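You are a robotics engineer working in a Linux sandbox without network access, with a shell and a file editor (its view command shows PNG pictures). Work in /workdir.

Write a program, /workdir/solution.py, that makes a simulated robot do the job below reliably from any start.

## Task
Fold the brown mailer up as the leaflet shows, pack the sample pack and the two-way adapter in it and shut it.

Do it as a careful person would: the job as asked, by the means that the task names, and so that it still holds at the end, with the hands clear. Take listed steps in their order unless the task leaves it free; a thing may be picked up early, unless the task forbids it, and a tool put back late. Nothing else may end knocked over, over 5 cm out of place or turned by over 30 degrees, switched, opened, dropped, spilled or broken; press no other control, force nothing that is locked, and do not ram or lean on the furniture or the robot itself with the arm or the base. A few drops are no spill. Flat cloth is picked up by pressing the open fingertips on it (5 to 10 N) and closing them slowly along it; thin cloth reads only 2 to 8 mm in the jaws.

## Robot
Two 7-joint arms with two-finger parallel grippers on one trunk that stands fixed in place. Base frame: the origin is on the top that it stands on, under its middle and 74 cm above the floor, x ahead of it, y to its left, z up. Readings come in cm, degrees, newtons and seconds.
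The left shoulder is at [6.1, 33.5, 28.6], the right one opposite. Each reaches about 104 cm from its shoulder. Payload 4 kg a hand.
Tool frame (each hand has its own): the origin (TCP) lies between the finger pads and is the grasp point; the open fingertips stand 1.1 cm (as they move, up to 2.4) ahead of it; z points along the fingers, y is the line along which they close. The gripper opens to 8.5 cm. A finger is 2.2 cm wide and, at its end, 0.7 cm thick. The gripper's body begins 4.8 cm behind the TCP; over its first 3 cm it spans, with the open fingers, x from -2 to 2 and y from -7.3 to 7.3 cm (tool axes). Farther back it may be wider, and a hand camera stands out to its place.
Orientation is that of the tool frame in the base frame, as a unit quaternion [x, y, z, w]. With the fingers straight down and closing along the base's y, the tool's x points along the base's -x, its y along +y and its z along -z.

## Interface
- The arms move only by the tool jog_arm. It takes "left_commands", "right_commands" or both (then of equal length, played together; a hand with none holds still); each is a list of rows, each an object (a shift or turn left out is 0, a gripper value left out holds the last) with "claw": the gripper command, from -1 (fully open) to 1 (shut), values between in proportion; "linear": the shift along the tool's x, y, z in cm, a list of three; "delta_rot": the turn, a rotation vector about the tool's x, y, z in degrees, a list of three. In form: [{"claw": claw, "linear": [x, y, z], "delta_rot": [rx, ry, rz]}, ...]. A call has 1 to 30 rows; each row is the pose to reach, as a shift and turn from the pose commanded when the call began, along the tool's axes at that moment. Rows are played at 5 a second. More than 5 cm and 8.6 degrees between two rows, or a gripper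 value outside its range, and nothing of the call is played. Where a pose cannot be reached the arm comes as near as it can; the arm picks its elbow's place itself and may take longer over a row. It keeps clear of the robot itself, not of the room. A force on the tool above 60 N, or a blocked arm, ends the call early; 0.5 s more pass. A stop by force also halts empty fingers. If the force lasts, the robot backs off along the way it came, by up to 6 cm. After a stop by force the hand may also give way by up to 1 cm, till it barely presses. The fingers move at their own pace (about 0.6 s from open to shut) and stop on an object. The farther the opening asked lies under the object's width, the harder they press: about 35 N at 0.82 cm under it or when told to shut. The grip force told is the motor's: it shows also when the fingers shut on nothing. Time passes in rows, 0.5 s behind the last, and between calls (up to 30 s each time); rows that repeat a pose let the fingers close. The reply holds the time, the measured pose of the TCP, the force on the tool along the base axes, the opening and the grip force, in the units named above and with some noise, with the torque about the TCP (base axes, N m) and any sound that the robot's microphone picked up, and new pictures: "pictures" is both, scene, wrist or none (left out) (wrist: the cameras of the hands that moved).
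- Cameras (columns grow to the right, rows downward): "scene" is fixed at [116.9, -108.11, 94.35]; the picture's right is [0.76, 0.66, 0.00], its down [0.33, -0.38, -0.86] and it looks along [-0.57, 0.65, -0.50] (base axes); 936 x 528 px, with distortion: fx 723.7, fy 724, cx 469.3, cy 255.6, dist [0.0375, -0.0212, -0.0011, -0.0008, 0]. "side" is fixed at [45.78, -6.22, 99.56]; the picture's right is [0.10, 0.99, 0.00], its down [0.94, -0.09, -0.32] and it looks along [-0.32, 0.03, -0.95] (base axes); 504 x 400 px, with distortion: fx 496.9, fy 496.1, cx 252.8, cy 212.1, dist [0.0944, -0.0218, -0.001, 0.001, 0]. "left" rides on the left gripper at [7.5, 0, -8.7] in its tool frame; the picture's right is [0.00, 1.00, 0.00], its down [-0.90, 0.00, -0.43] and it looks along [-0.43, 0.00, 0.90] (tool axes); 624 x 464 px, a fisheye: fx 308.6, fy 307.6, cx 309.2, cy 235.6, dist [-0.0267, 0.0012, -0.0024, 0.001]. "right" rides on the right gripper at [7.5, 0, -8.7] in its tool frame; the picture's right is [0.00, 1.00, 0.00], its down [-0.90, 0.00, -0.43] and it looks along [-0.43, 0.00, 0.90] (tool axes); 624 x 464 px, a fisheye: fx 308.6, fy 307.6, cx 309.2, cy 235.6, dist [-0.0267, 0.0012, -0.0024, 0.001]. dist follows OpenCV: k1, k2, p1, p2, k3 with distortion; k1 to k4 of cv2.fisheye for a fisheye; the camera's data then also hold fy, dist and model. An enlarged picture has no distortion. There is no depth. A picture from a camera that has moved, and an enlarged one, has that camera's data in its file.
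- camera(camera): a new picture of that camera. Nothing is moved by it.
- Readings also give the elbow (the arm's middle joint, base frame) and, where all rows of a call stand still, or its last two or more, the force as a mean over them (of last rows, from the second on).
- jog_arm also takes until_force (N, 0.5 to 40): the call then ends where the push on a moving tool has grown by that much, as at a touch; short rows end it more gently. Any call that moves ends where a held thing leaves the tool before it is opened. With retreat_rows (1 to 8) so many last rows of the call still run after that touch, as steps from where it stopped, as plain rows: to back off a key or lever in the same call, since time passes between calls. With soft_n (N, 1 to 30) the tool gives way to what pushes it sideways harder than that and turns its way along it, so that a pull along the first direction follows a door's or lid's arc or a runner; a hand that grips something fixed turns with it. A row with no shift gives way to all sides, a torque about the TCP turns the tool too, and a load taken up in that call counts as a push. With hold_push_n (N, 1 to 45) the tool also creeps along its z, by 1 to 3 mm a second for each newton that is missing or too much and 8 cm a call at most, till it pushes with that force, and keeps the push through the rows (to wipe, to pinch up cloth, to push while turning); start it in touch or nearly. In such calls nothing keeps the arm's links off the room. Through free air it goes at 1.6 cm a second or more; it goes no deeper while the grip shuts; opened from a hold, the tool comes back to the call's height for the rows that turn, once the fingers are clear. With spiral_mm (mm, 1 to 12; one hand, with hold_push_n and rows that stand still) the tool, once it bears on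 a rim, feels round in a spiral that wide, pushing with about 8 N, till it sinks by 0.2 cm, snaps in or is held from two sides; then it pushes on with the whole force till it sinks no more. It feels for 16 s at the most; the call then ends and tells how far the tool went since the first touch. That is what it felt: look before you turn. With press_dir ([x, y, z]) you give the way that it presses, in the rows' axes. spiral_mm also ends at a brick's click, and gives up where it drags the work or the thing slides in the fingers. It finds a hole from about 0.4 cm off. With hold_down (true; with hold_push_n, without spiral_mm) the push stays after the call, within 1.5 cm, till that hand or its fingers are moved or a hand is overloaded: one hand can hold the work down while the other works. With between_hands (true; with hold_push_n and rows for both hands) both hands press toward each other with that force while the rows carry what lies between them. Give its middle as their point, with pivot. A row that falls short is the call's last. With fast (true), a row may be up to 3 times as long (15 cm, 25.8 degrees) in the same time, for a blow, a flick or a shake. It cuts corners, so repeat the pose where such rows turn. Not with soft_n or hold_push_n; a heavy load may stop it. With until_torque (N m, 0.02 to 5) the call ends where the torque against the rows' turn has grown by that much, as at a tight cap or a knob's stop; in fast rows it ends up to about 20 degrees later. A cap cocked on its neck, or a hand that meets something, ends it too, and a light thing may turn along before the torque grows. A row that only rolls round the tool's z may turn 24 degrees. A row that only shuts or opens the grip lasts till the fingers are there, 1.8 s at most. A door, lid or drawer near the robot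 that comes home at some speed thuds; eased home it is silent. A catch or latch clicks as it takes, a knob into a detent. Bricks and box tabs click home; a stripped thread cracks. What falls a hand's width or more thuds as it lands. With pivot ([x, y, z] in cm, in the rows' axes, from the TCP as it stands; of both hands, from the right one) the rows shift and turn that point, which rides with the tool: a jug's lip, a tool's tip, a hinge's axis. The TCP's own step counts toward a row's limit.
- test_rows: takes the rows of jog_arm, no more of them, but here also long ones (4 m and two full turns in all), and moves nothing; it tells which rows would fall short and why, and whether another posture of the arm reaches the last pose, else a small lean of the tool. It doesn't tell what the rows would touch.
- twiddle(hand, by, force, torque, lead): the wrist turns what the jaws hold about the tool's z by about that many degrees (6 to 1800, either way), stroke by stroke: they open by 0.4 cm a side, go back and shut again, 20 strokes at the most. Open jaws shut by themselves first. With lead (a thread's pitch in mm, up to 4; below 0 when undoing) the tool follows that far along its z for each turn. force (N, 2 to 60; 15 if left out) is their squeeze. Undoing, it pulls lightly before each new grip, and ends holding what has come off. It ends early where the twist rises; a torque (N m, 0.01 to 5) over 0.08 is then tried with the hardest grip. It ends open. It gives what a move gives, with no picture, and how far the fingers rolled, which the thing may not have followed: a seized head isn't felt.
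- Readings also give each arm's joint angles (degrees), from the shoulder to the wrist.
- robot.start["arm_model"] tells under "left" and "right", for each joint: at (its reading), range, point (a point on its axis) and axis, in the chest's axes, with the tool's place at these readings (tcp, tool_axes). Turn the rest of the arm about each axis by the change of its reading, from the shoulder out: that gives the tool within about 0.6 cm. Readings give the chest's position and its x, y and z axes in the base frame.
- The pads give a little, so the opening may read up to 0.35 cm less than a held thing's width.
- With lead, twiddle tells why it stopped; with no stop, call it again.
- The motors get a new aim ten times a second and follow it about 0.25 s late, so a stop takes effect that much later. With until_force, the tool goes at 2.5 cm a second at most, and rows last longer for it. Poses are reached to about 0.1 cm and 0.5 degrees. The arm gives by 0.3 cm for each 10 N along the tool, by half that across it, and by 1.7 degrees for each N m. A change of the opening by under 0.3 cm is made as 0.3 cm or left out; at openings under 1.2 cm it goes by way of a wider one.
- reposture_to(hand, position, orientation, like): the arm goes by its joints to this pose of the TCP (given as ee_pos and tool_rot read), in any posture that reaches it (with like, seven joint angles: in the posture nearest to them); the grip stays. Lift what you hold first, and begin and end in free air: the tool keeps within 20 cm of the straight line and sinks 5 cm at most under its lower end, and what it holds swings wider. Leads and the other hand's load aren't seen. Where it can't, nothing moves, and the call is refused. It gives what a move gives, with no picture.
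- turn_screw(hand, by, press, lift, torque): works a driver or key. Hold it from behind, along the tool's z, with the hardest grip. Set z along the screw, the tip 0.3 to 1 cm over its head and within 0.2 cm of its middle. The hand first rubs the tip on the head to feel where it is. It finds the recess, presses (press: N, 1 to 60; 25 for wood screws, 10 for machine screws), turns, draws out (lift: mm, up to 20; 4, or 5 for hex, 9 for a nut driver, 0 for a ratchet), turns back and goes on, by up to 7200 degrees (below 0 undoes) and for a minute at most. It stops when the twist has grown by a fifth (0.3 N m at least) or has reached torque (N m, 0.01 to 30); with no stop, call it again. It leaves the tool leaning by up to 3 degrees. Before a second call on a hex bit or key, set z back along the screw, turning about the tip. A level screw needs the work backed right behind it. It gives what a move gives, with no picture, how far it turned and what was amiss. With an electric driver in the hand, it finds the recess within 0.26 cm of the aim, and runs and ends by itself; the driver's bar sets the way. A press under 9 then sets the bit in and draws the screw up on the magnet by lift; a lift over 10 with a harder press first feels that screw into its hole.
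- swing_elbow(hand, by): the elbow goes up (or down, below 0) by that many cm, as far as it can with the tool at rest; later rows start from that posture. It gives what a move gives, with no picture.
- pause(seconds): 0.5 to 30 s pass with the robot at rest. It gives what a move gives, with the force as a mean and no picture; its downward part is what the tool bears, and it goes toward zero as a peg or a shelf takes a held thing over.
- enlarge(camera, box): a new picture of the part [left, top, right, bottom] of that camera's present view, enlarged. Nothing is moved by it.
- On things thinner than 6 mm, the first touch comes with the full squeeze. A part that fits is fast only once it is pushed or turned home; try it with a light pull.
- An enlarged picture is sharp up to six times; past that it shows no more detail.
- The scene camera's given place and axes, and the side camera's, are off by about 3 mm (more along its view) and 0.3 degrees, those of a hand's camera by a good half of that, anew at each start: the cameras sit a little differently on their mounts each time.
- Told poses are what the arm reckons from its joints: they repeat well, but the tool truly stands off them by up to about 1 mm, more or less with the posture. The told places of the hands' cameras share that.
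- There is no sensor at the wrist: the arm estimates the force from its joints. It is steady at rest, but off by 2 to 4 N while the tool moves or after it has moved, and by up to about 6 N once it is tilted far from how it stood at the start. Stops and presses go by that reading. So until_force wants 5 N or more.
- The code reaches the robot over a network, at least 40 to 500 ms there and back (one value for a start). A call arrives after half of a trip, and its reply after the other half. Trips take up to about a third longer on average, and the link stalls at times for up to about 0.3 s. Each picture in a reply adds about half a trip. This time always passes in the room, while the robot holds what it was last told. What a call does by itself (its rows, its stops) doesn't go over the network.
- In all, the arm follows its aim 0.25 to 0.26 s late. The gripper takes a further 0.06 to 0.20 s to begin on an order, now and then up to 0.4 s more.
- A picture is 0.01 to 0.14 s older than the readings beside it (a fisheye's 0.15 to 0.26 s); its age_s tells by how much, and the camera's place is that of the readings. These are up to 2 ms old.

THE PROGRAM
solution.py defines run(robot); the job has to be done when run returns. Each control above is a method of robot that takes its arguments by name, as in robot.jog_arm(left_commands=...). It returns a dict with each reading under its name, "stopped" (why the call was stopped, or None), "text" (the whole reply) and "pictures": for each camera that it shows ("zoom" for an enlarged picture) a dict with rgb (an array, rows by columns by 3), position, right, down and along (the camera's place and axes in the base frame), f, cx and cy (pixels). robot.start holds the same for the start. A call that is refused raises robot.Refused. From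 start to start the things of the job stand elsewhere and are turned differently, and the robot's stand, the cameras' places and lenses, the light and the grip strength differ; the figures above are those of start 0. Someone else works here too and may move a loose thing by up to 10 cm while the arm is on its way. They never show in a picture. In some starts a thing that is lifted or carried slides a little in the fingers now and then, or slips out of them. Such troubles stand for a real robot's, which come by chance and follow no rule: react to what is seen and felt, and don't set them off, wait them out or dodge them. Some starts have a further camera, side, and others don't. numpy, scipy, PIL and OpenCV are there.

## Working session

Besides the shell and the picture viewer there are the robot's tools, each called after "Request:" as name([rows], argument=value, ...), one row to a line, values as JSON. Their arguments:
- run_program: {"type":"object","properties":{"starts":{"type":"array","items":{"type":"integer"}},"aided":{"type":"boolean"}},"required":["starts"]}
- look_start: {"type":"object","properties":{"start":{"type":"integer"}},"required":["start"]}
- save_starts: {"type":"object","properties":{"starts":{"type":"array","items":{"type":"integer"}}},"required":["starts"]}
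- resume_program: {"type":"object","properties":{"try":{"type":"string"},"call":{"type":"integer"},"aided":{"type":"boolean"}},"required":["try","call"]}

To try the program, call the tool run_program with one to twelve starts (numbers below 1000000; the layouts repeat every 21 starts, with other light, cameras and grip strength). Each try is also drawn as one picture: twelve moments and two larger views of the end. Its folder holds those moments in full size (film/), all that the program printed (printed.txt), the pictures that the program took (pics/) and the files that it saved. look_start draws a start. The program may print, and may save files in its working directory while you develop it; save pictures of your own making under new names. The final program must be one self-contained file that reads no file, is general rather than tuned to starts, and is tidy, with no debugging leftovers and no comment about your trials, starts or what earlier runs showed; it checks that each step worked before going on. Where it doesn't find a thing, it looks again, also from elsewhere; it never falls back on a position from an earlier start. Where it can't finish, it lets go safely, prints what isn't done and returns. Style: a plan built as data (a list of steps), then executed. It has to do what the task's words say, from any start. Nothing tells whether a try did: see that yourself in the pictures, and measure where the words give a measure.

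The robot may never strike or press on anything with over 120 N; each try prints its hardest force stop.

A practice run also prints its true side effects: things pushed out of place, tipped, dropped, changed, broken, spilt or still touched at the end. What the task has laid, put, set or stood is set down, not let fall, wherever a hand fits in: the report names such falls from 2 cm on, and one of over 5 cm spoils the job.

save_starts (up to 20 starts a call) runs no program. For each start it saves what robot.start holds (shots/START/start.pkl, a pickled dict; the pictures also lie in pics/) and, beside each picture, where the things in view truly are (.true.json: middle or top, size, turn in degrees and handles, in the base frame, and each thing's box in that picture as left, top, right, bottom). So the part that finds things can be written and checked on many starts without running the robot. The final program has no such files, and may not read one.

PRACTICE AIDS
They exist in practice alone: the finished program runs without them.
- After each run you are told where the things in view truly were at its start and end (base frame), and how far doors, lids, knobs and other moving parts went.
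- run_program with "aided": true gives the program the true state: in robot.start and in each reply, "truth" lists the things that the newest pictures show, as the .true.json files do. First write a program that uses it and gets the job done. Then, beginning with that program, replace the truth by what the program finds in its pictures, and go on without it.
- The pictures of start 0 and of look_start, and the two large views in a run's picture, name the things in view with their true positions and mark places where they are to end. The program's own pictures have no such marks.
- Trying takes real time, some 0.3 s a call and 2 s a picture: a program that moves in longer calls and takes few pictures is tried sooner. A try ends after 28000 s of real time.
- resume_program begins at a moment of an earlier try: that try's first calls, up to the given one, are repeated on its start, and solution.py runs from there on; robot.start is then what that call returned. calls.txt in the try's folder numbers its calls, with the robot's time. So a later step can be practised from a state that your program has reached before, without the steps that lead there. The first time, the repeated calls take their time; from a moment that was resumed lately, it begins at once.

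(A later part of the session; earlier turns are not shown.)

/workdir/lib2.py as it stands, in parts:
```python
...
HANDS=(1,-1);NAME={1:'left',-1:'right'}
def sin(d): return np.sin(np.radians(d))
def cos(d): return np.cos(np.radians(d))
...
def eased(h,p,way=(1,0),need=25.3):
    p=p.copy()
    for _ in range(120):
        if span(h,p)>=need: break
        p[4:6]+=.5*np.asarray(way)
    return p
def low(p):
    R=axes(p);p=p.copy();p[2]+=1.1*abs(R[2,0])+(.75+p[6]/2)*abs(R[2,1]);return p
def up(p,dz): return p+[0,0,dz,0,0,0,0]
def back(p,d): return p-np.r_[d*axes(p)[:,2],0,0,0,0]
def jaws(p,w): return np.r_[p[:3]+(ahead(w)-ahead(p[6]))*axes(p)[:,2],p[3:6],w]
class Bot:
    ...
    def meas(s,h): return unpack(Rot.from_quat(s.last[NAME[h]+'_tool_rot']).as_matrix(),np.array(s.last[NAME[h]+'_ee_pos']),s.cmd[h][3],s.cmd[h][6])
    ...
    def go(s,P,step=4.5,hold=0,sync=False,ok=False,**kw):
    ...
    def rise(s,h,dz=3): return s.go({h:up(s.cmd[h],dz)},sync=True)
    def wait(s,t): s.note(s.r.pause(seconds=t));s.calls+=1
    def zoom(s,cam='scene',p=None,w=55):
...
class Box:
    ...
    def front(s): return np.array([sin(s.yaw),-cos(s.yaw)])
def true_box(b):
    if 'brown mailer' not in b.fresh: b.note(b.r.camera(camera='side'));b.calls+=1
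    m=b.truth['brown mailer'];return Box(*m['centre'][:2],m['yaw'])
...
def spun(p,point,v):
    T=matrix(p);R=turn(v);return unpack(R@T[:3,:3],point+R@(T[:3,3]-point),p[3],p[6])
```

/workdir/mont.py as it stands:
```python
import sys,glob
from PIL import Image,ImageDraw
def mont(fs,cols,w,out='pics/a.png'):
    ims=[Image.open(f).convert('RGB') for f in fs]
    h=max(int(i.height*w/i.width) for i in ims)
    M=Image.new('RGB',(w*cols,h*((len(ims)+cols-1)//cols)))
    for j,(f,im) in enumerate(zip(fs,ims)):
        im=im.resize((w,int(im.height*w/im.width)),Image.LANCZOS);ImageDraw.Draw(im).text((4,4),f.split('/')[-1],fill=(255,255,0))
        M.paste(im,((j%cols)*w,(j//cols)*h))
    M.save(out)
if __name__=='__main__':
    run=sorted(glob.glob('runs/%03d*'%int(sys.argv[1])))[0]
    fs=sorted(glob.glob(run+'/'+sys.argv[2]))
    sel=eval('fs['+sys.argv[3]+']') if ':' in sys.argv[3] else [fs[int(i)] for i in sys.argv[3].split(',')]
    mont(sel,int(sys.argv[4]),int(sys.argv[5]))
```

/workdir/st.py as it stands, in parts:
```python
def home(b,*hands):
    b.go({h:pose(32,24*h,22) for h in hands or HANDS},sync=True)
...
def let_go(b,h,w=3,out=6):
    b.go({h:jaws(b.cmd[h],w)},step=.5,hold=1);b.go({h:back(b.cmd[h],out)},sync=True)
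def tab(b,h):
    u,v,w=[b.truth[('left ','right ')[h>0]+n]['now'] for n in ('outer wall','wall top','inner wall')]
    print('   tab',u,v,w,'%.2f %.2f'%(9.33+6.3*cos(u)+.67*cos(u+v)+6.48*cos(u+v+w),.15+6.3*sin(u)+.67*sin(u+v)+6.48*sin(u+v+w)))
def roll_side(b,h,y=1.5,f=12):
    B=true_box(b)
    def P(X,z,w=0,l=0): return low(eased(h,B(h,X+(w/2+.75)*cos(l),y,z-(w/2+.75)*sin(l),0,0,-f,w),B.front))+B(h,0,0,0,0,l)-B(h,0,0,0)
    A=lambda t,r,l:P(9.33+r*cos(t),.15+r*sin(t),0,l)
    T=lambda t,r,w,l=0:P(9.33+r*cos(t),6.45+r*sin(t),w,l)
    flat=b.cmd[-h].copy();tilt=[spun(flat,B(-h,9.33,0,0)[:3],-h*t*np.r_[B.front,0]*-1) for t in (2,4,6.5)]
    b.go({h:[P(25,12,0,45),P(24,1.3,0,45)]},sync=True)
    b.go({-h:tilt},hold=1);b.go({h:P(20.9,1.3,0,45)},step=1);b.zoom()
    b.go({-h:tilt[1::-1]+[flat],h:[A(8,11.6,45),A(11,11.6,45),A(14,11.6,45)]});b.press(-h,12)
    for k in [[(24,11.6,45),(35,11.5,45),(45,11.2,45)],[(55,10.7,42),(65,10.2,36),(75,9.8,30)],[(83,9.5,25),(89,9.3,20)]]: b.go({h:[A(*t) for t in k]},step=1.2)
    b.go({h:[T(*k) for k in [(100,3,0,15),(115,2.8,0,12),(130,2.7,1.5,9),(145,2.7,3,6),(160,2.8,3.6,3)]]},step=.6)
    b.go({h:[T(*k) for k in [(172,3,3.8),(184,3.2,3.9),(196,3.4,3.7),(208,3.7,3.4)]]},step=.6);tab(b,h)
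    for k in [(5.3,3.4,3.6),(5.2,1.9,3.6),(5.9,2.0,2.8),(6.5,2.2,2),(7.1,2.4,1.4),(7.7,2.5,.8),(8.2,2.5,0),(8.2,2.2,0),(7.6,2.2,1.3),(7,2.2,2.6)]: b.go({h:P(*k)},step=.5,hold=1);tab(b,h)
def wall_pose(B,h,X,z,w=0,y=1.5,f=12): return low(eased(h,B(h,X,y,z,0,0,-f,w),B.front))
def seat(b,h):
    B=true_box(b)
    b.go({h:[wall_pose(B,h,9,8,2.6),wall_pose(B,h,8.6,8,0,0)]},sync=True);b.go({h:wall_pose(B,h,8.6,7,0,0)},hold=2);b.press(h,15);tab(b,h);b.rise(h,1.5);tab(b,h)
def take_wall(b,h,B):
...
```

```bash
cd /workdir; cat runs/031*/log.txt; python3 mont.py 31 'pics/*zoom.png' 0: 2 700
```

```text
#1 t212 seat bw=87 b@[35.1, 0.0, 0.2] 89/0 lbe=90 lfe=90 liw=101 low=90 lwt=79 rbe=89 rfe=84 s@[0.7, -21.6, 1.0] -39/0 t@[13.0, 21.1, 1.0] 81/0
#3 t215 press liw=91 lwt=88 heard: click, click
   tab 90.4 88.3 91.4 8.63 -0.01
   tab 89.5 88.3 91.1 8.59 -0.00
#7 t220 take_wall R e(-0.0 -0.1 0.0) F(-1 -1 -0) w1.0 
   tab 89.6 88.3 92.1 8.70 -0.01
#8 t221 let_go rbe=84
#9 t222 let_go fw=88
  Z#12 bw=87 fw=88 lbe=90 lfe=90 liw=92 low=90 lwt=88 rbe=84 rfe=84
#15 t228 roll_side R e(-0.0 -0.0 -0.0) F(-1 -1 -2) w1.0 b@[35.0, -0.1, 1.2] 89/6
  Z#17 bw=87 fw=88 lbe=90 lfe=90 liw=92 low=90 lwt=88
#19 t231 roll_side R e(-0.0 -0.0 0.0) F(-2 -2 -2) w1.0 b@[35.0, 0.0, 0.4] 89/1 riw=6 row=12 rwt=7
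#20 t232 press R e(-0.0 0.0 -0.1) F(-4 -3 13) w1.0 
#21 t234 roll_side row=40
#22 t236 roll_side rbe=88 rfe=88 row=73
#23 t237 roll_side rbe=89 riw=4 row=87 rwt=5
#24 t240 roll_side rfe=90 riw=11 row=90 rwt=53
#25 t242 roll_side L e(-0.0 -0.2 0.4) F(0 -2 7) w3.7 riw=23 rwt=100
   tab 90.4 100.0 23.0 3.22 2.76
#26 t244 roll_side L e(-0.1 0.0 0.4) F(-1 1 7) w4.1 riw=45
   tab 90.4 99.8 45.1 4.94 1.00
#27 t246 roll_side L e(-0.1 0.1 0.6) F(-2 2 12) w4.4 riw=59
   tab 90.3 99.5 59.4 6.34 0.28
#28 t248 roll_side L e(-0.1 -0.2 0.4) F(-1 -3 9) w4.4 
   tab 90.2 99.5 59.6 6.36 0.28
#29 t249 roll_side L e(-0.1 -0.3 0.3) F(-1 -4 6) w4.3 riw=61
   tab 89.6 98.8 61.3 6.46 0.27
#30 t250 roll_side L e(0.0 -0.5 0.4) F(2 1 -0) w4.0 riw=63 rwt=98 stopped in row 3 (left hand): the held thing left the tool; the commanded pose is now the measured one
   tab 89.1 98.1 62.9 6.56 0.27
#31 t252 roll_side L e(0.1 -0.7 0.5) F(-1 -10 9) w3.8 
   tab 89.1 98.1 62.9 6.56 0.27
#32 t253 roll_side L e(0.1 -0.8 0.6) F(-1 -11 10) w3.8 
   tab 89.1 98.1 62.9 6.56 0.27
#33 t254 roll_side L e(0.1 -0.8 0.9) F(-2 -10 17) w3.8 
   tab 89.1 98.1 62.9 6.56 0.27
#34 t256 roll_side L e(0.1 -0.8 1.0) F(-3 -9 20) w3.6 
   tab 89.1 98.1 62.9 6.56 0.27
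#35 t258 roll_side L e(0.2 -0.8 1.2) F(-2 -9 24) w3.4 
   tab 89.1 98.1 62.9 6.56 0.27
#36 t259 seat b@[35.0, 0.3, 0.2] 90/0 rbe=86 rfe=86 riw=37 row=57 rwt=64 stopped in row 3 (left hand): the held thing left the tool; the commanded pose is now the measured one
#37 t260 seat riw=41 row=54 rwt=72
#38 t261 press riw=46
   tab 54.5 71.1 45.5 6.20 6.83
#39 t262 rise riw=40 rwt=68
   tab 54.4 67.5 40.0 6.48 7.85
  Z#40 lbe=90 lfe=90 liw=92 low=90 lwt=89 rbe=85 rfe=86 riw=40 row=54 rwt=68
```

```bash
cd /workdir; cat runs/029*/log.txt | tail -32; tail -22 runs/029*/calls.txt; tail -12 runs/029*/solution.py; tail -45 runs/031*/calls.txt | tr '\n' ';'
```

```text
#50 t167 let_go lbe=84
#54 t174 swing L e(-0.1 0.0 0.1) F(-4 0 4) w0.3 bw=86
  Z#58 bw=86 fw=88 lbe=84 rbe=90 rfe=84
#61 t180 roll_side L e(0.0 0.0 0.1) F(-0 -1 4) w0.3 b@[35.1, 0.2, 1.1] 90/6 row=6
  Z#63 bw=86 fw=88 rbe=90 rfe=84 row=6
#65 t183 roll_side L e(-0.0 0.1 0.1) F(-1 2 7) w0.3 b@[35.1, 0.2, 0.2] 90/1 liw=7 low=13 lwt=8 row=1
#66 t184 press L e(0.0 0.1 0.1) F(0 2 14) w0.3 
#67 t186 roll_side low=40
#68 t188 roll_side lbe=87 lfe=87 liw=5 low=72 lwt=6
#69 t189 roll_side lbe=89 lfe=89 low=87
#70 t192 roll_side R e(0.2 0.1 0.2) F(-2 -2 4) w3.7 liw=12 low=90 lwt=52
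#71 t193 roll_side lwt=69
   tab 90.4 69.1 11.0 2.27 7.75
#72 t195 roll_side liw=10 lwt=83
   tab 90.4 83.3 9.5 2.15 6.16
#73 t196 roll_side R e(0.2 0.0 0.2) F(-1 -1 3) w3.9 lwt=99
   tab 90.4 98.6 9.3 2.47 4.31
#74 t197 roll_side R e(0.1 0.2 0.3) F(-3 1 7) w3.7 liw=26
   tab 90.4 99.7 25.8 3.38 2.53
#75 t198 roll_side R e(0.3 0.2 0.2) F(-0 2 5) w3.3 liw=52
   tab 90.3 99.1 51.8 5.51 0.66
#76 t199 roll_side liw=56
   tab 89.7 98.6 56.1 5.90 0.51
#77 t201 roll_side R e(0.1 0.2 0.3) F(-4 4 9) w2.2 liw=62
   tab 89.6 98.4 61.8 6.47 0.28
#78 t202 roll_side R e(0.1 0.3 0.5) F(-4 6 13) w2.2 liw=65 lwt=97
   tab 89.1 96.9 64.6 6.61 0.27
#79 t204 roll_side R e(0.1 0.5 0.5) F(-3 8 12) w2.2 
   tab 89.1 96.2 65.5 6.63 0.27
#80 t205 roll_side R e(0.1 0.5 0.6) F(-4 8 14) w2.1 
   tab 89.1 95.8 66.0 6.64 0.27
  Z#81 bw=87 lbe=89 lfe=89 liw=66 low=89 lwt=96 rbe=90 rfe=84
82 180.2 s jog_arm
83 181.6 s jog_arm
84 181.7 s enlarge
85 181.8 s camera
86 183.1 s jog_arm
87 184.5 s jog_arm
88 186.3 s jog_arm
89 188.1 s jog_arm
90 189.3 s jog_arm
91 191.9 s jog_arm
92 193.1 s jog_arm
93 194.6 s jog_arm
94 195.6 s jog_arm
95 196.6 s jog_arm
96 197.9 s jog_arm
97 199.3 s jog_arm
98 201.0 s jog_arm
99 202.5 s jog_arm
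100 203.5 s jog_arm
101 204.6 s jog_arm
102 204.7 s enlarge
103 204.8 s camera
    b.go({h:[ear_pose(B,h,a,3.5,8,rel)]},sync=True);b.go({h:ear_pose(B,h,a,3.5,0,rel)});b.go({h:ear_pose(B,h,a,0,0,rel)},step=.5,hold=2)
def swing(b,B,h,a0,a1,rel=38): b.go({h:[ear_pose(B,h,a,0,0,rel) for a in np.linspace(a0,a1,int(abs(a1-a0)/6)+2)[1:]]})
def raise_back(b,h):
    B=true_box(b);take_ear(b,B,-h,0,75);swing(b,B,-h,0,52,75);b.rise(h,3);b.go({h:[up(b.cmd[h],10)]},sync=True)
    take_ear(b,B,h,51);let_go(b,-h,3,8);hold(b,-h,B(-h,3,0,.3,0,8,0),25);swing(b,B,h,51,91);b.rise(-h,3);b.go({-h:[up(b.cmd[-h],10)]},sync=True)
def run(robot):
    b=Bot(robot);b.cmd[1][6]=0;b.cmd[-1][6]=0
    F=Flap(true_box(b),1,(3.5,-5.9),(0,-1),6.3);b.go({1:[F.at(4.5,12),F.at(4.5,4.5)]},sync=True)
    b.go({1:[F.face(a) for a in (70,80,90,100,110,120,128,135,142,157)]});b.wait(5);b.go({1:[F.face(a) for a in (135,125,105,90,75)]+[up(F.face(65),5)]},sync=True)
    front_ear(b,1);back_ear(b,1);b.go({1:up(b.cmd[1],6)});leave(b,-1);hold_floor(b,1,3.5,2,10)
    front_ear(b,-1);nudge_front(b,-1);back_ear(b,-1);b.go({-1:up(b.cmd[-1],6)})
    raise_back(b,1);b.zoom();roll_side(b,-1)
105 210.3 s jog_arm;106 210.4 s camera;107 210.6 s enlarge;108 210.7 s camera;109 212.0 s jog_arm;110 213.2 s jog_arm;111 214.6 s jog_arm;112 215.4 s jog_arm;113 216.7 s jog_arm;114 217.7 s jog_arm;115 219.8 s jog_arm;116 221.4 s jog_arm;117 222.4 s jog_arm;118 223.2 s jog_arm;119 223.3 s camera;120 223.4 s enlarge;121 223.6 s camera;122 226.3 s jog_arm;123 227.7 s jog_arm;124 229.1 s jog_arm;125 229.2 s enlarge;126 229.3 s camera;127 230.6 s jog_arm;128 232.0 s jog_arm;129 233.8 s jog_arm;130 235.6 s jog_arm;131 236.8 s jog_arm;132 240.0 s jog_arm;133 242.2 s jog_arm;134 244.4 s jog_arm;135 246.5 s jog_arm;136 247.7 s jog_arm;137 248.9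 s jog_arm;138 250.4 s jog_arm;139 251.8 s jog_arm;140 252.8 s jog_arm;141 253.8 s jog_arm;142 255.7 s jog_arm;143 257.5 s jog_arm;144 258.6 s jog_arm;145 259.8 s jog_arm;146 261.2 s jog_arm;147 262.0 s jog_arm;148 262.1 s enlarge;149 262.3 s camera;
```

View /workdir/pics/a.png

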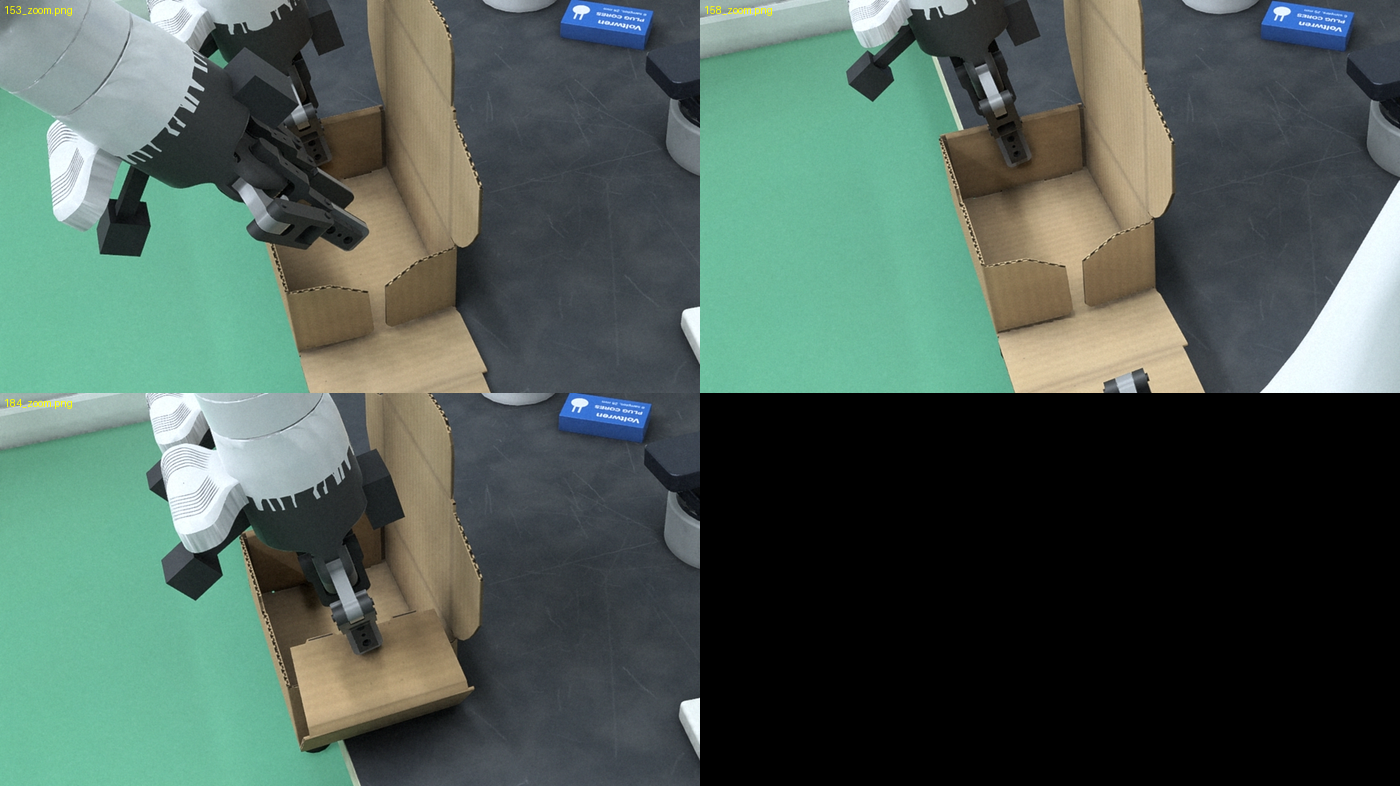

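```bash
cd /workdir; python3 - <<'E'
s=open('st.py').read()
a=s.index("    b.go({h:[T(*k) for k in [(100,3,0,15)");b=s.index("def wall_pose")
s=s[:a]+"""    roll_over(b,h,B)
def roll_over(b,h,B,y=1.5,f=12,r=4.2):
    def P(X,z,w=0,l=0): return low(eased(h,B(h,X+(w/2+.75)*cos(l),y,z-(w/2+.75)*sin(l),0,0,-f,w),B.front))+B(h,0,0,0,0,l)-B(h,0,0,0)
    T=lambda t,r,w,l=0:P(9.33+r*cos(t),6.45+r*sin(t),w,l)
    Q=lambda Xi,z,Xo:P(Xi-.75,z,Xo-Xi)
    C=lambda t,Xo:Q(8.67-r*cos(t)-.15*sin(t),6.33-r*sin(t)+.15*cos(t),Xo)
    b.go({h:[T(*k) for k in [(100,3,0,15),(115,2.8,0,12),(130,3,0,9),(145,3.8,0,6),(158,4.8,0,3),(168,r+1.45,0)]]},step=.6);tab(b,h)
    b.go({h:T(168,r+1.45,r+1.8)},step=.5,hold=1);tab(b,h)
    for k in [[(2,10.5),(13,10.4)],[(24,10.2),(36,9.9)],[(46,9.7),(56,9.6)],[(63,9.55)]]: b.go({h:[C(*t) for t in k]},step=.5);tab(b,h)
    for k in [(7.1,2.8,9.5),(7.6,3,9.45),(8.1,3.2,9.4),(8.55,3.35,9.3),(8.95,3.4,8.95),(8.3,3.1,9.6),(7.7,3.1,10.3)]: b.go({h:Q(*k)},step=.5,hold=1);tab(b,h)
"""+s[b:]
open('st.py','w').write(s)
E
cat > m.py <<'E'
def run(robot):
    b=Bot(robot);b.cmd[1][6]=0;b.cmd[-1][6]=0;b.cmd[-1]=b.meas(-1);b.cmd[1]=b.meas(1);B=true_box(b)
    roll_over(b,1,B);seat(b,1);b.zoom()
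E
cat lib2.py st.py m.py > solution.py
```

```text
(no output)
```

Request:
resume_program(try="031_start13", call=131, aided=true)

```text
start 13: the program ran to its end; ended at 262 s after 20 calls; force stops 0; side effects: mailer right inner is still touched; mailer left side is still touched; mailer left inner is still touched; picture: runs/032_start13/film.png
truly, at the start (base frame, cm): brown mailer middle [23.5, -3.8, 0.2], turned 87.0 degrees; sample pack middle [0.7, -21.6, 1.0], turned -39.0 degrees; brown mailer inside top [23.1, -3.8, 0.3], turned 87.0 degrees; two-way adapter middle [13.0, 21.1, 1.0], turned 81.0 degrees; brown mailer right front ear middle [32.9, 7.3, 0.2], turned to -0.0 degrees (shut 90.0, open 0.0); brown mailer left front ear middle [31.8, -15.9, 0.2], turned to -0.0 degrees (shut 90.0, open 0.0); brown mailer right inner wall middle [24.4, 15.6, 0.2], turned to 0.0 degrees (shut 90.0, open 0.0); brown mailer right wall top middle [24.3, 12.1, 0.2], turned to 0.0 degrees (shut 90.0, open 0.0); brown mailer right outer wall middle [24.1, 8.7, 0.2], turned to -0.0 degrees (shut 90.0, open 0.0); brown mailer front wall middle [32.5, -4.3, 0.2], turned to 0.0 degrees (shut 90.0, open 0.0); brown mailer left inner wall middle [22.5, -23.2, 0.2], turned to 0.0 degrees (shut 90.0, open 0.0); brown mailer left wall top middle [22.7, -19.8, 0.2], turned to 0.0 degrees (shut 90.0, open 0.0); brown mailer left outer wall middle [22.8, -16.3, 0.2], turned to -0.0 degrees (shut 90.0, open 0.0); brown mailer right back ear middle [15.1, 8.2, 0.2], turned to 0.0 degrees (shut 90.0, open 0.0); brown mailer back wall middle [14.4, -3.4, 0.2], turned to -0.0 degrees (shut 90.0, open 0.0); brown mailer left back ear middle [14.0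, -15.0, 0.2], turned to 0.0 degrees (shut 90.0, open 0.0)
truly, at the end (base frame, cm): brown mailer middle [35.1, 0.3, 0.2], turned 89.0 degrees; sample pack middle [0.7, -21.6, 1.0], turned -39.0 degrees; brown mailer inside top [34.7, 0.3, 0.3], turned 89.0 degrees; two-way adapter middle [13.0, 21.1, 1.0], turned 81.0 degrees; brown mailer left wall top middle [35.0, -8.8, 6.5], turned to 88.8 degrees (shut 90.0, open 0.0); brown mailer left inner wall middle [35.0, -8.4, 3.4], turned to 91.6 degrees (shut 90.0, open 0.0); brown mailer left outer wall middle [35.0, -9.1, 3.3], turned to 89.6 degrees (shut 90.0, open 0.0); brown mailer left front ear middle [38.4, -8.8, 3.2], turned to 89.5 degrees (shut 90.0, open 0.0); brown mailer right inner wall middle [35.3, 10.3, 6.8], turned to 46.0 degrees (shut 90.0, open 0.0); brown mailer left back ear middle [31.6, -8.7, 3.3], turned to 89.5 degrees (shut 90.0, open 0.0); brown mailer right wall top middle [35.4, 13.4, 5.5], turned to 63.5 degrees (shut 90.0, open 0.0); brown mailer right lid wing middle [28.9, 10.9, 12.3], turned to 0.0 degrees (shut 90.0, open 0.0); brown mailer right front ear middle [38.7, 9.4, 3.3], turned to 85.4 degrees (shut 90.0, open 0.0); brown mailer right back ear middle [31.9, 9.5, 3.4], turned to 84.6 degrees (shut 90.0, open 0.0); brown mailer right outer wall middle [35.3, 11.6, 2.7], turned to 51.1 degrees (shut 90.0, open 0.0); brown mailer left lid wing middle [28.5, -10.2, 12.2], turned to 0.1 degrees (shut 90.0, open 0.0)
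truly, parts that move: brown mailer right front ear turns from 90 (shut) to 0 (open) degrees: -0 at the start, -0 to 90 on the way, 85.4 at the end; brown mailer left front ear turns from 90 (shut) to 0 (open) degrees: -0 at the start, -0 to 90 on the way, 89.5 at the end; brown mailer right inner wall turns from 90 (shut) to 0 (open) degrees: 0 at the start, 0 to 77.6 on the way, 46 at the end; brown mailer right wall top turns from 90 (shut) to 0 (open) degrees: 0 at the start, 0 to 98.4 on the way, 63.5 at the end; brown mailer right outer wall turns from 90 (shut) to 0 (open) degrees: -0 at the start, -0 to 90.4 on the way, 51.1 at the end; brown mailer front wall turns from 90 (shut) to 0 (open) degrees: 0 at the start, 0 to 88.1 on the way, 88.1 at the end; brown mailer left inner wall turns from 90 (shut) to 0 (open) degrees: 0 at the start, 0 to 100.8 on the way, 91.6 at the end; brown mailer left wall top turns from 90 (shut) to 0 (open) degrees: 0 at the start, 0 to 88.8 on the way, 88.8 at the end
```

```bash
cd /workdir; cat runs/032*/log.txt
```

```text
#1 t240 roll_over b@[35.1, 0.1, 0.2] 89/0 lbe=90 lfe=90 liw=92 low=90 lwt=88 rbe=90 rfe=90 riw=10 row=90 rwt=70 s@[0.7, -21.6, 1.0] -39/0 t@[13.0, 21.1, 1.0] 81/0
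   tab 90.4 69.7 9.9 2.27 7.80
#2 t243 roll_over row=88 rwt=73
   tab 87.9 73.2 9.2 2.54 7.75
#3 t245 roll_over bw=87 rwt=94
   tab 88.2 94.3 9.3 2.52 5.09
#4 t246 roll_over riw=26 rwt=98
   tab 88.3 98.4 25.8 3.39 2.89
#5 t248 roll_over riw=46 stopped in row 4 (left hand): the held thing left the tool; the commanded pose is now the measured one
   tab 88.9 98.3 45.7 4.88 1.20
#6 t249 roll_over riw=54
   tab 88.9 98.3 53.6 5.62 0.71
#7 t250 roll_over riw=60
   tab 89.2 98.3 59.5 6.22 0.40
#8 t251 roll_over L e(-0.0 -0.1 -0.0) F(0 -4 -1) w2.2 riw=63
   tab 89.1 97.8 63.3 6.57 0.27
#9 t252 roll_over L e(0.0 -0.2 -0.0) F(-0 -5 -2) w2.0 riw=72 rwt=91
   tab 89.0 91.2 72.4 6.83 0.26
#10 t253 roll_over L e(-0.0 -0.3 -0.0) F(-1 -6 -3) w1.9 riw=77 rwt=88
   tab 89.0 87.9 77.0 6.97 0.26
#11 t254 roll_over L e(0.0 -0.3 -0.1) F(-0 -5 -3) w1.9 
   tab 89.0 87.7 77.3 6.98 0.26
#12 t256 roll_over L e(0.0 -0.2 0.1) F(-0 -4 -0) w1.9 
   tab 89.0 87.5 77.6 7.00 0.26
#13 t257 roll_over riw=74
   tab 88.8 87.2 73.8 6.56 0.41
#14 t258 seat rbe=85 rfe=86 riw=43 row=53 rwt=61
#15 t260 seat riw=48 row=51 rwt=67
#16 t261 press riw=51
   tab 51.1 67.4 50.7 6.60 6.86
#17 t262 rise riw=46 rwt=64
   tab 51.1 63.5 46.0 6.90 7.81
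  Z#19 lbe=90 lfe=90 liw=92 low=90 lwt=89 rbe=85 rfe=85 riw=46 row=51 rwt=64
```

```bash
cd /workdir; python3 - <<'E'
s=open('st.py').read()
a=s.index("    Q=lambda Xi,z,Xo");b=s.index("def wall_pose")
s=s[:a]+"""    def C(t,Xo,l=0):
        Xi=8.67-r*cos(t)-.15*sin(t);z=6.33-r*sin(t)+.15*cos(t)
        return P(Xi-.75*cos(l),z+.75*sin(l),Xo-Xi-3.7*sin(l),l)
    M=lambda X,z,w,l:P(X-(w/2+.75)*cos(l),z+(w/2+.75)*sin(l),w,l)
    if start<1:
        b.go({h:[T(*k) for k in [(100,3,0,15),(115,2.8,0,12),(130,3,0,9),(145,3.8,0,6),(158,4.8,0,3),(168,r+1.45,0)]]},step=.6);tab(b,h)
        b.go({h:T(168,r+1.45,r+1.8)},step=.5,hold=1);tab(b,h)
        for k in [[(2,10.5),(13,10.4)],[(24,10.2),(36,9.9,-4)]]: b.go({h:[C(*t) for t in k]},step=.5);tab(b,h)
    for k in [[(46,9.7,-8),(56,9.6,-10)],[(63,9.55,-10)]]: b.go({h:[C(*t) for t in k]},step=.5);tab(b,h)
    for k in [(8.75,2.85,1.9,-8),(8.85,2.85,1.3,-6),(8.95,2.85,.7,-3),(9,2.85,0,0),(8.95,2.85,0,3),(9,2.85,0,0),(9,2.7,1.3,0),(9,2.7,2.6,0)]: b.go({h:M(*k)},step=.5,hold=1);tab(b,h)
"""+s[b:]
s=s.replace("f=12,r=4.2):","f=12,r=4.2,start=0):")
open('st.py','w').write(s)
E
cat > m.py <<'E'
def run(robot):
    b=Bot(robot);b.cmd[1][6]=4.7;b.cmd[-1][6]=0;b.cmd[-1]=b.meas(-1);b.cmd[1]=b.meas(1);B=true_box(b)
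    roll_over(b,1,B,start=1);seat(b,1);b.zoom()
E
cat lib2.py st.py m.py > solution.py
```

```text
(no output)
```

Request:
resume_program(try="032_start13", call=136, aided=true)

```text
start 13: the program ran to its end; ended at 267 s after 17 calls; force stops 0; side effects: mailer left side is still touched; mailer left inner is still touched; picture: runs/033_start13/film.png
truly, at the start (base frame, cm): brown mailer middle [23.5, -3.8, 0.2], turned 87.0 degrees; sample pack middle [0.7, -21.6, 1.0], turned -39.0 degrees; brown mailer inside top [23.1, -3.8, 0.3], turned 87.0 degrees; two-way adapter middle [13.0, 21.1, 1.0], turned 81.0 degrees; brown mailer right front ear middle [32.9, 7.3, 0.2], turned to -0.0 degrees (shut 90.0, open 0.0); brown mailer left front ear middle [31.8, -15.9, 0.2], turned to -0.0 degrees (shut 90.0, open 0.0); brown mailer right inner wall middle [24.4, 15.6, 0.2], turned to 0.0 degrees (shut 90.0, open 0.0); brown mailer right wall top middle [24.3, 12.1, 0.2], turned to 0.0 degrees (shut 90.0, open 0.0); brown mailer right outer wall middle [24.1, 8.7, 0.2], turned to -0.0 degrees (shut 90.0, open 0.0); brown mailer front wall middle [32.5, -4.3, 0.2], turned to 0.0 degrees (shut 90.0, open 0.0); brown mailer left inner wall middle [22.5, -23.2, 0.2], turned to 0.0 degrees (shut 90.0, open 0.0); brown mailer left wall top middle [22.7, -19.8, 0.2], turned to 0.0 degrees (shut 90.0, open 0.0); brown mailer left outer wall middle [22.8, -16.3, 0.2], turned to -0.0 degrees (shut 90.0, open 0.0); brown mailer right back ear middle [15.1, 8.2, 0.2], turned to 0.0 degrees (shut 90.0, open 0.0); brown mailer back wall middle [14.4, -3.4, 0.2], turned to -0.0 degrees (shut 90.0, open 0.0); brown mailer left back ear middle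 [14.0, -15.0, 0.2], turned to 0.0 degrees (shut 90.0, open 0.0)
truly, at the end (base frame, cm): brown mailer middle [35.1, 0.1, 0.2], turned 89.0 degrees; sample pack middle [0.7, -21.6, 1.0], turned -39.0 degrees; brown mailer inside top [34.7, 0.1, 0.3], turned 89.0 degrees; two-way adapter middle [13.0, 21.1, 1.0], turned 81.0 degrees; brown mailer left wall top middle [35.0, -8.9, 6.5], turned to 88.5 degrees (shut 90.0, open 0.0); brown mailer left inner wall middle [35.0, -8.6, 3.4], turned to 91.9 degrees (shut 90.0, open 0.0); brown mailer left outer wall middle [34.9, -9.2, 3.3], turned to 89.6 degrees (shut 90.0, open 0.0); brown mailer left front ear middle [38.3, -9.0, 3.2], turned to 89.5 degrees (shut 90.0, open 0.0); brown mailer right wall top middle [35.2, 9.1, 6.5], turned to 81.4 degrees (shut 90.0, open 0.0); brown mailer left back ear middle [31.6, -8.9, 3.2], turned to 89.5 degrees (shut 90.0, open 0.0); brown mailer right inner wall middle [35.2, 8.7, 3.5], turned to 97.9 degrees (shut 90.0, open 0.0); brown mailer right outer wall middle [35.2, 9.5, 3.3], turned to 89.6 degrees (shut 90.0, open 0.0); brown mailer right front ear middle [38.5, 9.1, 3.2], turned to 89.5 degrees (shut 90.0, open 0.0); brown mailer right lid wing middle [29.1, 10.7, 12.3], turned to 0.0 degrees (shut 90.0, open 0.0); brown mailer right back ear middle [31.9, 9.2, 3.2], turned to 89.5 degrees (shut 90.0, open 0.0); brown mailer left lid wing middle [28.8, -10.3, 12.3], turned to 0.1 degrees (shut 90.0, open 0.0)
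truly, parts that move: brown mailer right front ear turns from 90 (shut) to 0 (open) degrees: -0 at the start, -0 to 90 on the way, 89.5 at the end; brown mailer left front ear turns from 90 (shut) to 0 (open) degrees: -0 at the start, -0 to 89.5 on the way, 89.5 at the end; brown mailer right inner wall turns from 90 (shut) to 0 (open) degrees: 0 at the start, 0 to 107.9 on the way, 97.9 at the end; brown mailer right wall top turns from 90 (shut) to 0 (open) degrees: 0 at the start, 0 to 98.4 on the way, 81.4 at the end; brown mailer right outer wall turns from 90 (shut) to 0 (open) degrees: -0 at the start, -0 to 90.4 on the way, 89.6 at the end; brown mailer front wall turns from 90 (shut) to 0 (open) degrees: 0 at the start, 0 to 0 on the way, 0 at the end; brown mailer left inner wall turns from 90 (shut) to 0 (open) degrees: 0 at the start, 0 to 92 on the way, 91.9 at the end; brown mailer left wall top turns from 90 (shut) to 0 (open) degrees: 0 at the start, 0 to 88.5 on the way, 88.5 at the end
```

```bash
cd /workdir; cat runs/033*/log.txt
```

```text
#1 t249 roll_over bw=87 b@[35.1, 0.1, 0.2] 89/0 lbe=90 lfe=90 liw=92 low=90 lwt=88 rbe=89 rfe=89 riw=45 row=89 rwt=98 s@[0.7, -21.6, 1.0] -39/0 t@[13.0, 21.1, 1.0] 81/0
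   tab 88.7 98.1 45.4 4.84 1.25
#2 t250 roll_over riw=53
   tab 88.9 98.3 53.3 5.60 0.72
#3 t252 roll_over L e(-0.0 -0.1 0.2) F(-0 -1 5) w2.4 riw=76 row=90 rwt=88
   tab 90.4 87.6 75.6 6.79 0.26
#4 t253 roll_over L e(-0.0 -0.1 0.2) F(-0 -0 5) w1.9 riw=90 rwt=78
   tab 90.4 77.5 90.4 7.32 0.24
#5 t255 roll_over L e(-0.0 -0.1 0.3) F(-1 0 9) w1.2 riw=108 rwt=69
   tab 90.4 68.7 107.7 8.30 0.22
#6 t256 roll_over L e(-0.0 -0.0 0.3) F(0 -0 9) w1.0 rwt=72
   tab 89.9 72.3 107.9 8.71 0.17
#7 t257 roll_over L e(-0.0 0.0 0.3) F(0 -2 7) w1.0 
   tab 89.9 72.2 107.9 8.70 0.18
#8 t258 roll_over L e(-0.0 -0.0 0.3) F(0 0 8) w1.0 riw=106 rwt=74
   tab 89.8 74.3 105.9 8.71 0.15
#9 t260 roll_over riw=102 rwt=78
   tab 89.7 77.5 101.7 8.59 0.12
   tab 89.7 77.9 101.3 8.58 0.11
#13 t265 press riw=98 rwt=81 heard: click, click
   tab 89.6 81.4 97.9 8.59 0.08
   tab 89.6 81.4 97.9 8.59 0.08
  Z#16 lbe=90 lfe=90 liw=92 low=90 lwt=88 rbe=90 rfe=90 riw=98 row=90 rwt=81
```

```bash
cd /workdir; cat >> st.py <<'E'
def lid_pose(B,p,t,yL=6.2): return spun(p,B(1,0,yL,6.45)[:3],(90-t)*np.r_[-B.front[1],B.front[0],0])
def wing_pose(B,h,a,t,w=0,out=0,d=2.8,s=7.4,al=10,yL=6.2):
    return back(lid_pose(B,B(h,8.25+d*cos(a),yL-d*sin(a),6.45+s,90-a,al*cos(a),-al*sin(a),w),t,yL),out)
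def wings(b):
    B=true_box(b);both=lambda f,**k:b.go({h:f(h) for h in HANDS},**k)
    both(lambda h:[wing_pose(B,h,0,93,3.5,6)],sync=True);both(lambda h:wing_pose(B,h,0,93,3.5));both(lambda h:wing_pose(B,h,0,93),step=.5,hold=2);b.zoom()
    for k in ((8,16,24,32),(40,48,56,64),(72,80,88,98)): both(lambda h:[wing_pose(B,h,a,93) for a in k])
    b.zoom()
    for k in ((88,83,78),(72,66,60),(54,48),(43,38)): both(lambda h:[up(wing_pose(B,h,98,t),-.1) for t in k])
    b.zoom()
    both(lambda h:jaws(b.cmd[h],1.8),step=.5,hold=2);both(lambda h:back(b.cmd[h],6),step=2,sync=True);b.wait(3);b.zoom()
E
sed -i 's/b.press(h,15);tab/b.press(h,22);tab/' st.py
cat > m.py <<'E'
def run(robot):
    b=Bot(robot);b.cmd[1][6]=0;b.cmd[-1][6]=0;b.cmd[-1]=b.meas(-1);b.cmd[1]=b.meas(1);B=true_box(b)
    b.go({1:up(b.cmd[1],8)});home(b,1);b.rise(-1,.3)
    b.go({-1:b.cmd[-1]+[-8,0,0,1,0,0,0]},step=1.5);b.go({-1:up(b.cmd[-1],-.2)});let_go(b,-1,3,8);home(b,-1)
    wings(b)
E
cat lib2.py st.py m.py > solution.py; tail -1 runs/033*/calls.txt
```

```text
153 266.5 s camera
```

Request:
resume_program(try="033_start13", call=153, aided=true)

```text
start 13: the program ran to its end; ended at 304 s after 30 calls; force stops 0; side effects: mailer right dust is still touched; mailer left dust is still touched; picture: runs/034_start13/film.png
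truly, at the start (base frame, cm): brown mailer middle [23.5, -3.8, 0.2], turned 87.0 degrees; sample pack middle [0.7, -21.6, 1.0], turned -39.0 degrees; brown mailer inside top [23.1, -3.8, 0.3], turned 87.0 degrees; two-way adapter middle [13.0, 21.1, 1.0], turned 81.0 degrees; brown mailer right front ear middle [32.9, 7.3, 0.2], turned to -0.0 degrees (shut 90.0, open 0.0); brown mailer left front ear middle [31.8, -15.9, 0.2], turned to -0.0 degrees (shut 90.0, open 0.0); brown mailer right inner wall middle [24.4, 15.6, 0.2], turned to 0.0 degrees (shut 90.0, open 0.0); brown mailer right wall top middle [24.3, 12.1, 0.2], turned to 0.0 degrees (shut 90.0, open 0.0); brown mailer right outer wall middle [24.1, 8.7, 0.2], turned to -0.0 degrees (shut 90.0, open 0.0); brown mailer front wall middle [32.5, -4.3, 0.2], turned to 0.0 degrees (shut 90.0, open 0.0); brown mailer left inner wall middle [22.5, -23.2, 0.2], turned to 0.0 degrees (shut 90.0, open 0.0); brown mailer left wall top middle [22.7, -19.8, 0.2], turned to 0.0 degrees (shut 90.0, open 0.0); brown mailer left outer wall middle [22.8, -16.3, 0.2], turned to -0.0 degrees (shut 90.0, open 0.0); brown mailer right back ear middle [15.1, 8.2, 0.2], turned to 0.0 degrees (shut 90.0, open 0.0); brown mailer back wall middle [14.4, -3.4, 0.2], turned to -0.0 degrees (shut 90.0, open 0.0); brown mailer left back ear middle [14.0, -15.0, 0.2], turned to 0.0 degrees (shut 90.0, open 0.0)
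truly, at the end (base frame, cm): brown mailer middle [34.4, 0.0, 1.4], turned 90.0 degrees; sample pack middle [0.7, -21.6, 1.0], turned -39.0 degrees; brown mailer inside top [33.9, 0.0, 1.4], turned 90.0 degrees; two-way adapter middle [13.0, 21.1, 1.0], turned 81.0 degrees; brown mailer right lid wing middle [30.5, 8.4, 11.8], turned to 86.3 degrees (shut 90.0, open 0.0); brown mailer left lid wing middle [30.4, -8.3, 11.8], turned to 86.2 degrees (shut 90.0, open 0.0); brown mailer right wall top middle [33.1, 9.1, 7.6], turned to 81.6 degrees (shut 90.0, open 0.0); brown mailer left wall top middle [33.0, -9.0, 7.5], turned to 87.9 degrees (shut 90.0, open 0.0); brown mailer left front ear middle [36.9, -9.0, 5.0], turned to 89.5 degrees (shut 90.0, open 0.0); brown mailer right front ear middle [37.0, 9.0, 5.0], turned to 89.5 degrees (shut 90.0, open 0.0); brown mailer right inner wall middle [33.7, 8.7, 4.6], turned to 97.7 degrees (shut 90.0, open 0.0); brown mailer left inner wall middle [33.6, -8.6, 4.5], turned to 91.4 degrees (shut 90.0, open 0.0); brown mailer left outer wall middle [33.7, -9.3, 4.5], turned to 89.6 degrees (shut 90.0, open 0.0); brown mailer right outer wall middle [33.8, 9.4, 4.4], turned to 89.6 degrees (shut 90.0, open 0.0); brown mailer left back ear middle [30.5, -8.9, 3.6], turned to 89.5 degrees (shut 90.0, open 0.0); brown mailer lid middle [28.1, 0.1, 12.0], turned to 18.3 degrees (shut 90.0, open 0.0)
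truly, parts that move: brown mailer right front ear turns from 90 (shut) to 0 (open) degrees: -0 at the start, -0 to 90 on the way, 89.5 at the end; brown mailer left front ear turns from 90 (shut) to 0 (open) degrees: -0 at the start, -0 to 89.5 on the way, 89.5 at the end; brown mailer right inner wall turns from 90 (shut) to 0 (open) degrees: 0 at the start, 0 to 107.9 on the way, 97.7 at the end; brown mailer right wall top turns from 90 (shut) to 0 (open) degrees: 0 at the start, 0 to 98.3 on the way, 81.6 at the end; brown mailer right outer wall turns from 90 (shut) to 0 (open) degrees: -0 at the start, -0 to 90.4 on the way, 89.6 at the end; brown mailer front wall turns from 90 (shut) to 0 (open) degrees: 0 at the start, 0 to 89.1 on the way, 89.1 at the end; brown mailer left inner wall turns from 90 (shut) to 0 (open) degrees: 0 at the start, 0 to 92 on the way, 91.4 at the end; brown mailer left wall top turns from 90 (shut) to 0 (open) degrees: 0 at the start, 0 to 88.6 on the way, 87.9 at the end
```

```bash
cd /workdir; cat runs/034*/log.txt; python3 mont.py 34 'pics/*zoom.png' 0: 2 700
```

```text
#1 t268 run bw=89 b@[35.1, 0.1, 0.2] 89/0 fw=89 lbe=90 lfe=90 liw=92 low=90 lwt=89 rwt=81 s@[0.7, -21.6, 1.0] -39/0 t@[13.0, 21.1, 1.0] 81/0
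#2 t269 home riw=98
#3 t270 rise R e(0.0 -0.0 -0.3) F(-1 -1 5) w1.0 
#4 t272 run R e(0.1 -0.1 0.0) F(3 -1 8) w1.0 b@[27.0, 0.0, 0.2] 90/0 rfe=90
#5 t272 run R e(0.0 -0.1 0.2) F(2 -2 12) w1.0 
#8 t278 home row=90
#11 t285 <lambda> L e(0.0 0.0 0.1) F(-1 1 -0) w0.3 R e(0.0 0.1 0.0) F(-0 0 -1) w0.3 
  Z#13 lbe=90 lfe=90 liw=91 low=90 lwt=88 riw=98 row=90 rwt=81
#15 t288 <lambda> L e(0.0 0.0 0.1) F(-1 0 0) w0.3 R e(0.0 0.0 0.1) F(-1 2 -0) w0.3 llW=32 rlW=32
#16 t290 <lambda> L e(0.0 0.0 0.1) F(-2 -0 -1) w0.3 R e(0.0 0.1 0.1) F(-0 -1 0) w0.3 llW=64 rlW=64
#17 t292 <lambda> L e(-0.0 -0.0 0.1) F(0 -1 1) w0.3 R e(0.1 0.0 0.1) F(-1 -1 0) w0.3 b@[26.7, 0.0, 0.2] 90/1 llW=97 rlW=98
  Z#18 lbe=90 lfe=90 liw=91 llW=97 low=90 lwt=88 riw=98 rlW=98 row=90 rwt=81
#20 t294 <lambda> L e(0.0 0.0 0.2) F(-1 -1 4) w0.3 R e(0.0 0.1 0.2) F(2 2 2) w0.3 l=11
#21 t295 <lambda> L e(-0.1 0.0 0.1) F(-1 -2 5) w0.3 R e(-0.0 0.1 0.1) F(-0 2 2) w0.3 b@[26.3, 0.0, 0.2] 90/0 l=29
#22 t296 <lambda> L e(-0.0 0.0 0.1) F(0 -3 4) w0.3 R e(-0.0 0.1 0.1) F(-0 1 3) w0.3 l=41
#23 t297 <lambda> L e(-0.1 0.0 0.1) F(-0 -1 4) w0.3 R e(-0.1 0.1 0.1) F(-2 1 2) w0.3 l=51
  Z#24 lfe=90 liw=91 llW=98 low=90 lwt=88 l=51 rfe=90 riw=98 rlW=98 row=90 rwt=82
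#26 t299 <lambda> llW=86 l=30 rlW=85
#27 t300 <lambda> b@[34.3, 0.0, 1.4] 90/12 l=18
  Z#29 lbe=90 lfe=90 liw=91 llW=86 low=90 lwt=88 l=18 rfe=90 riw=98 rlW=86 row=90 rwt=82
```

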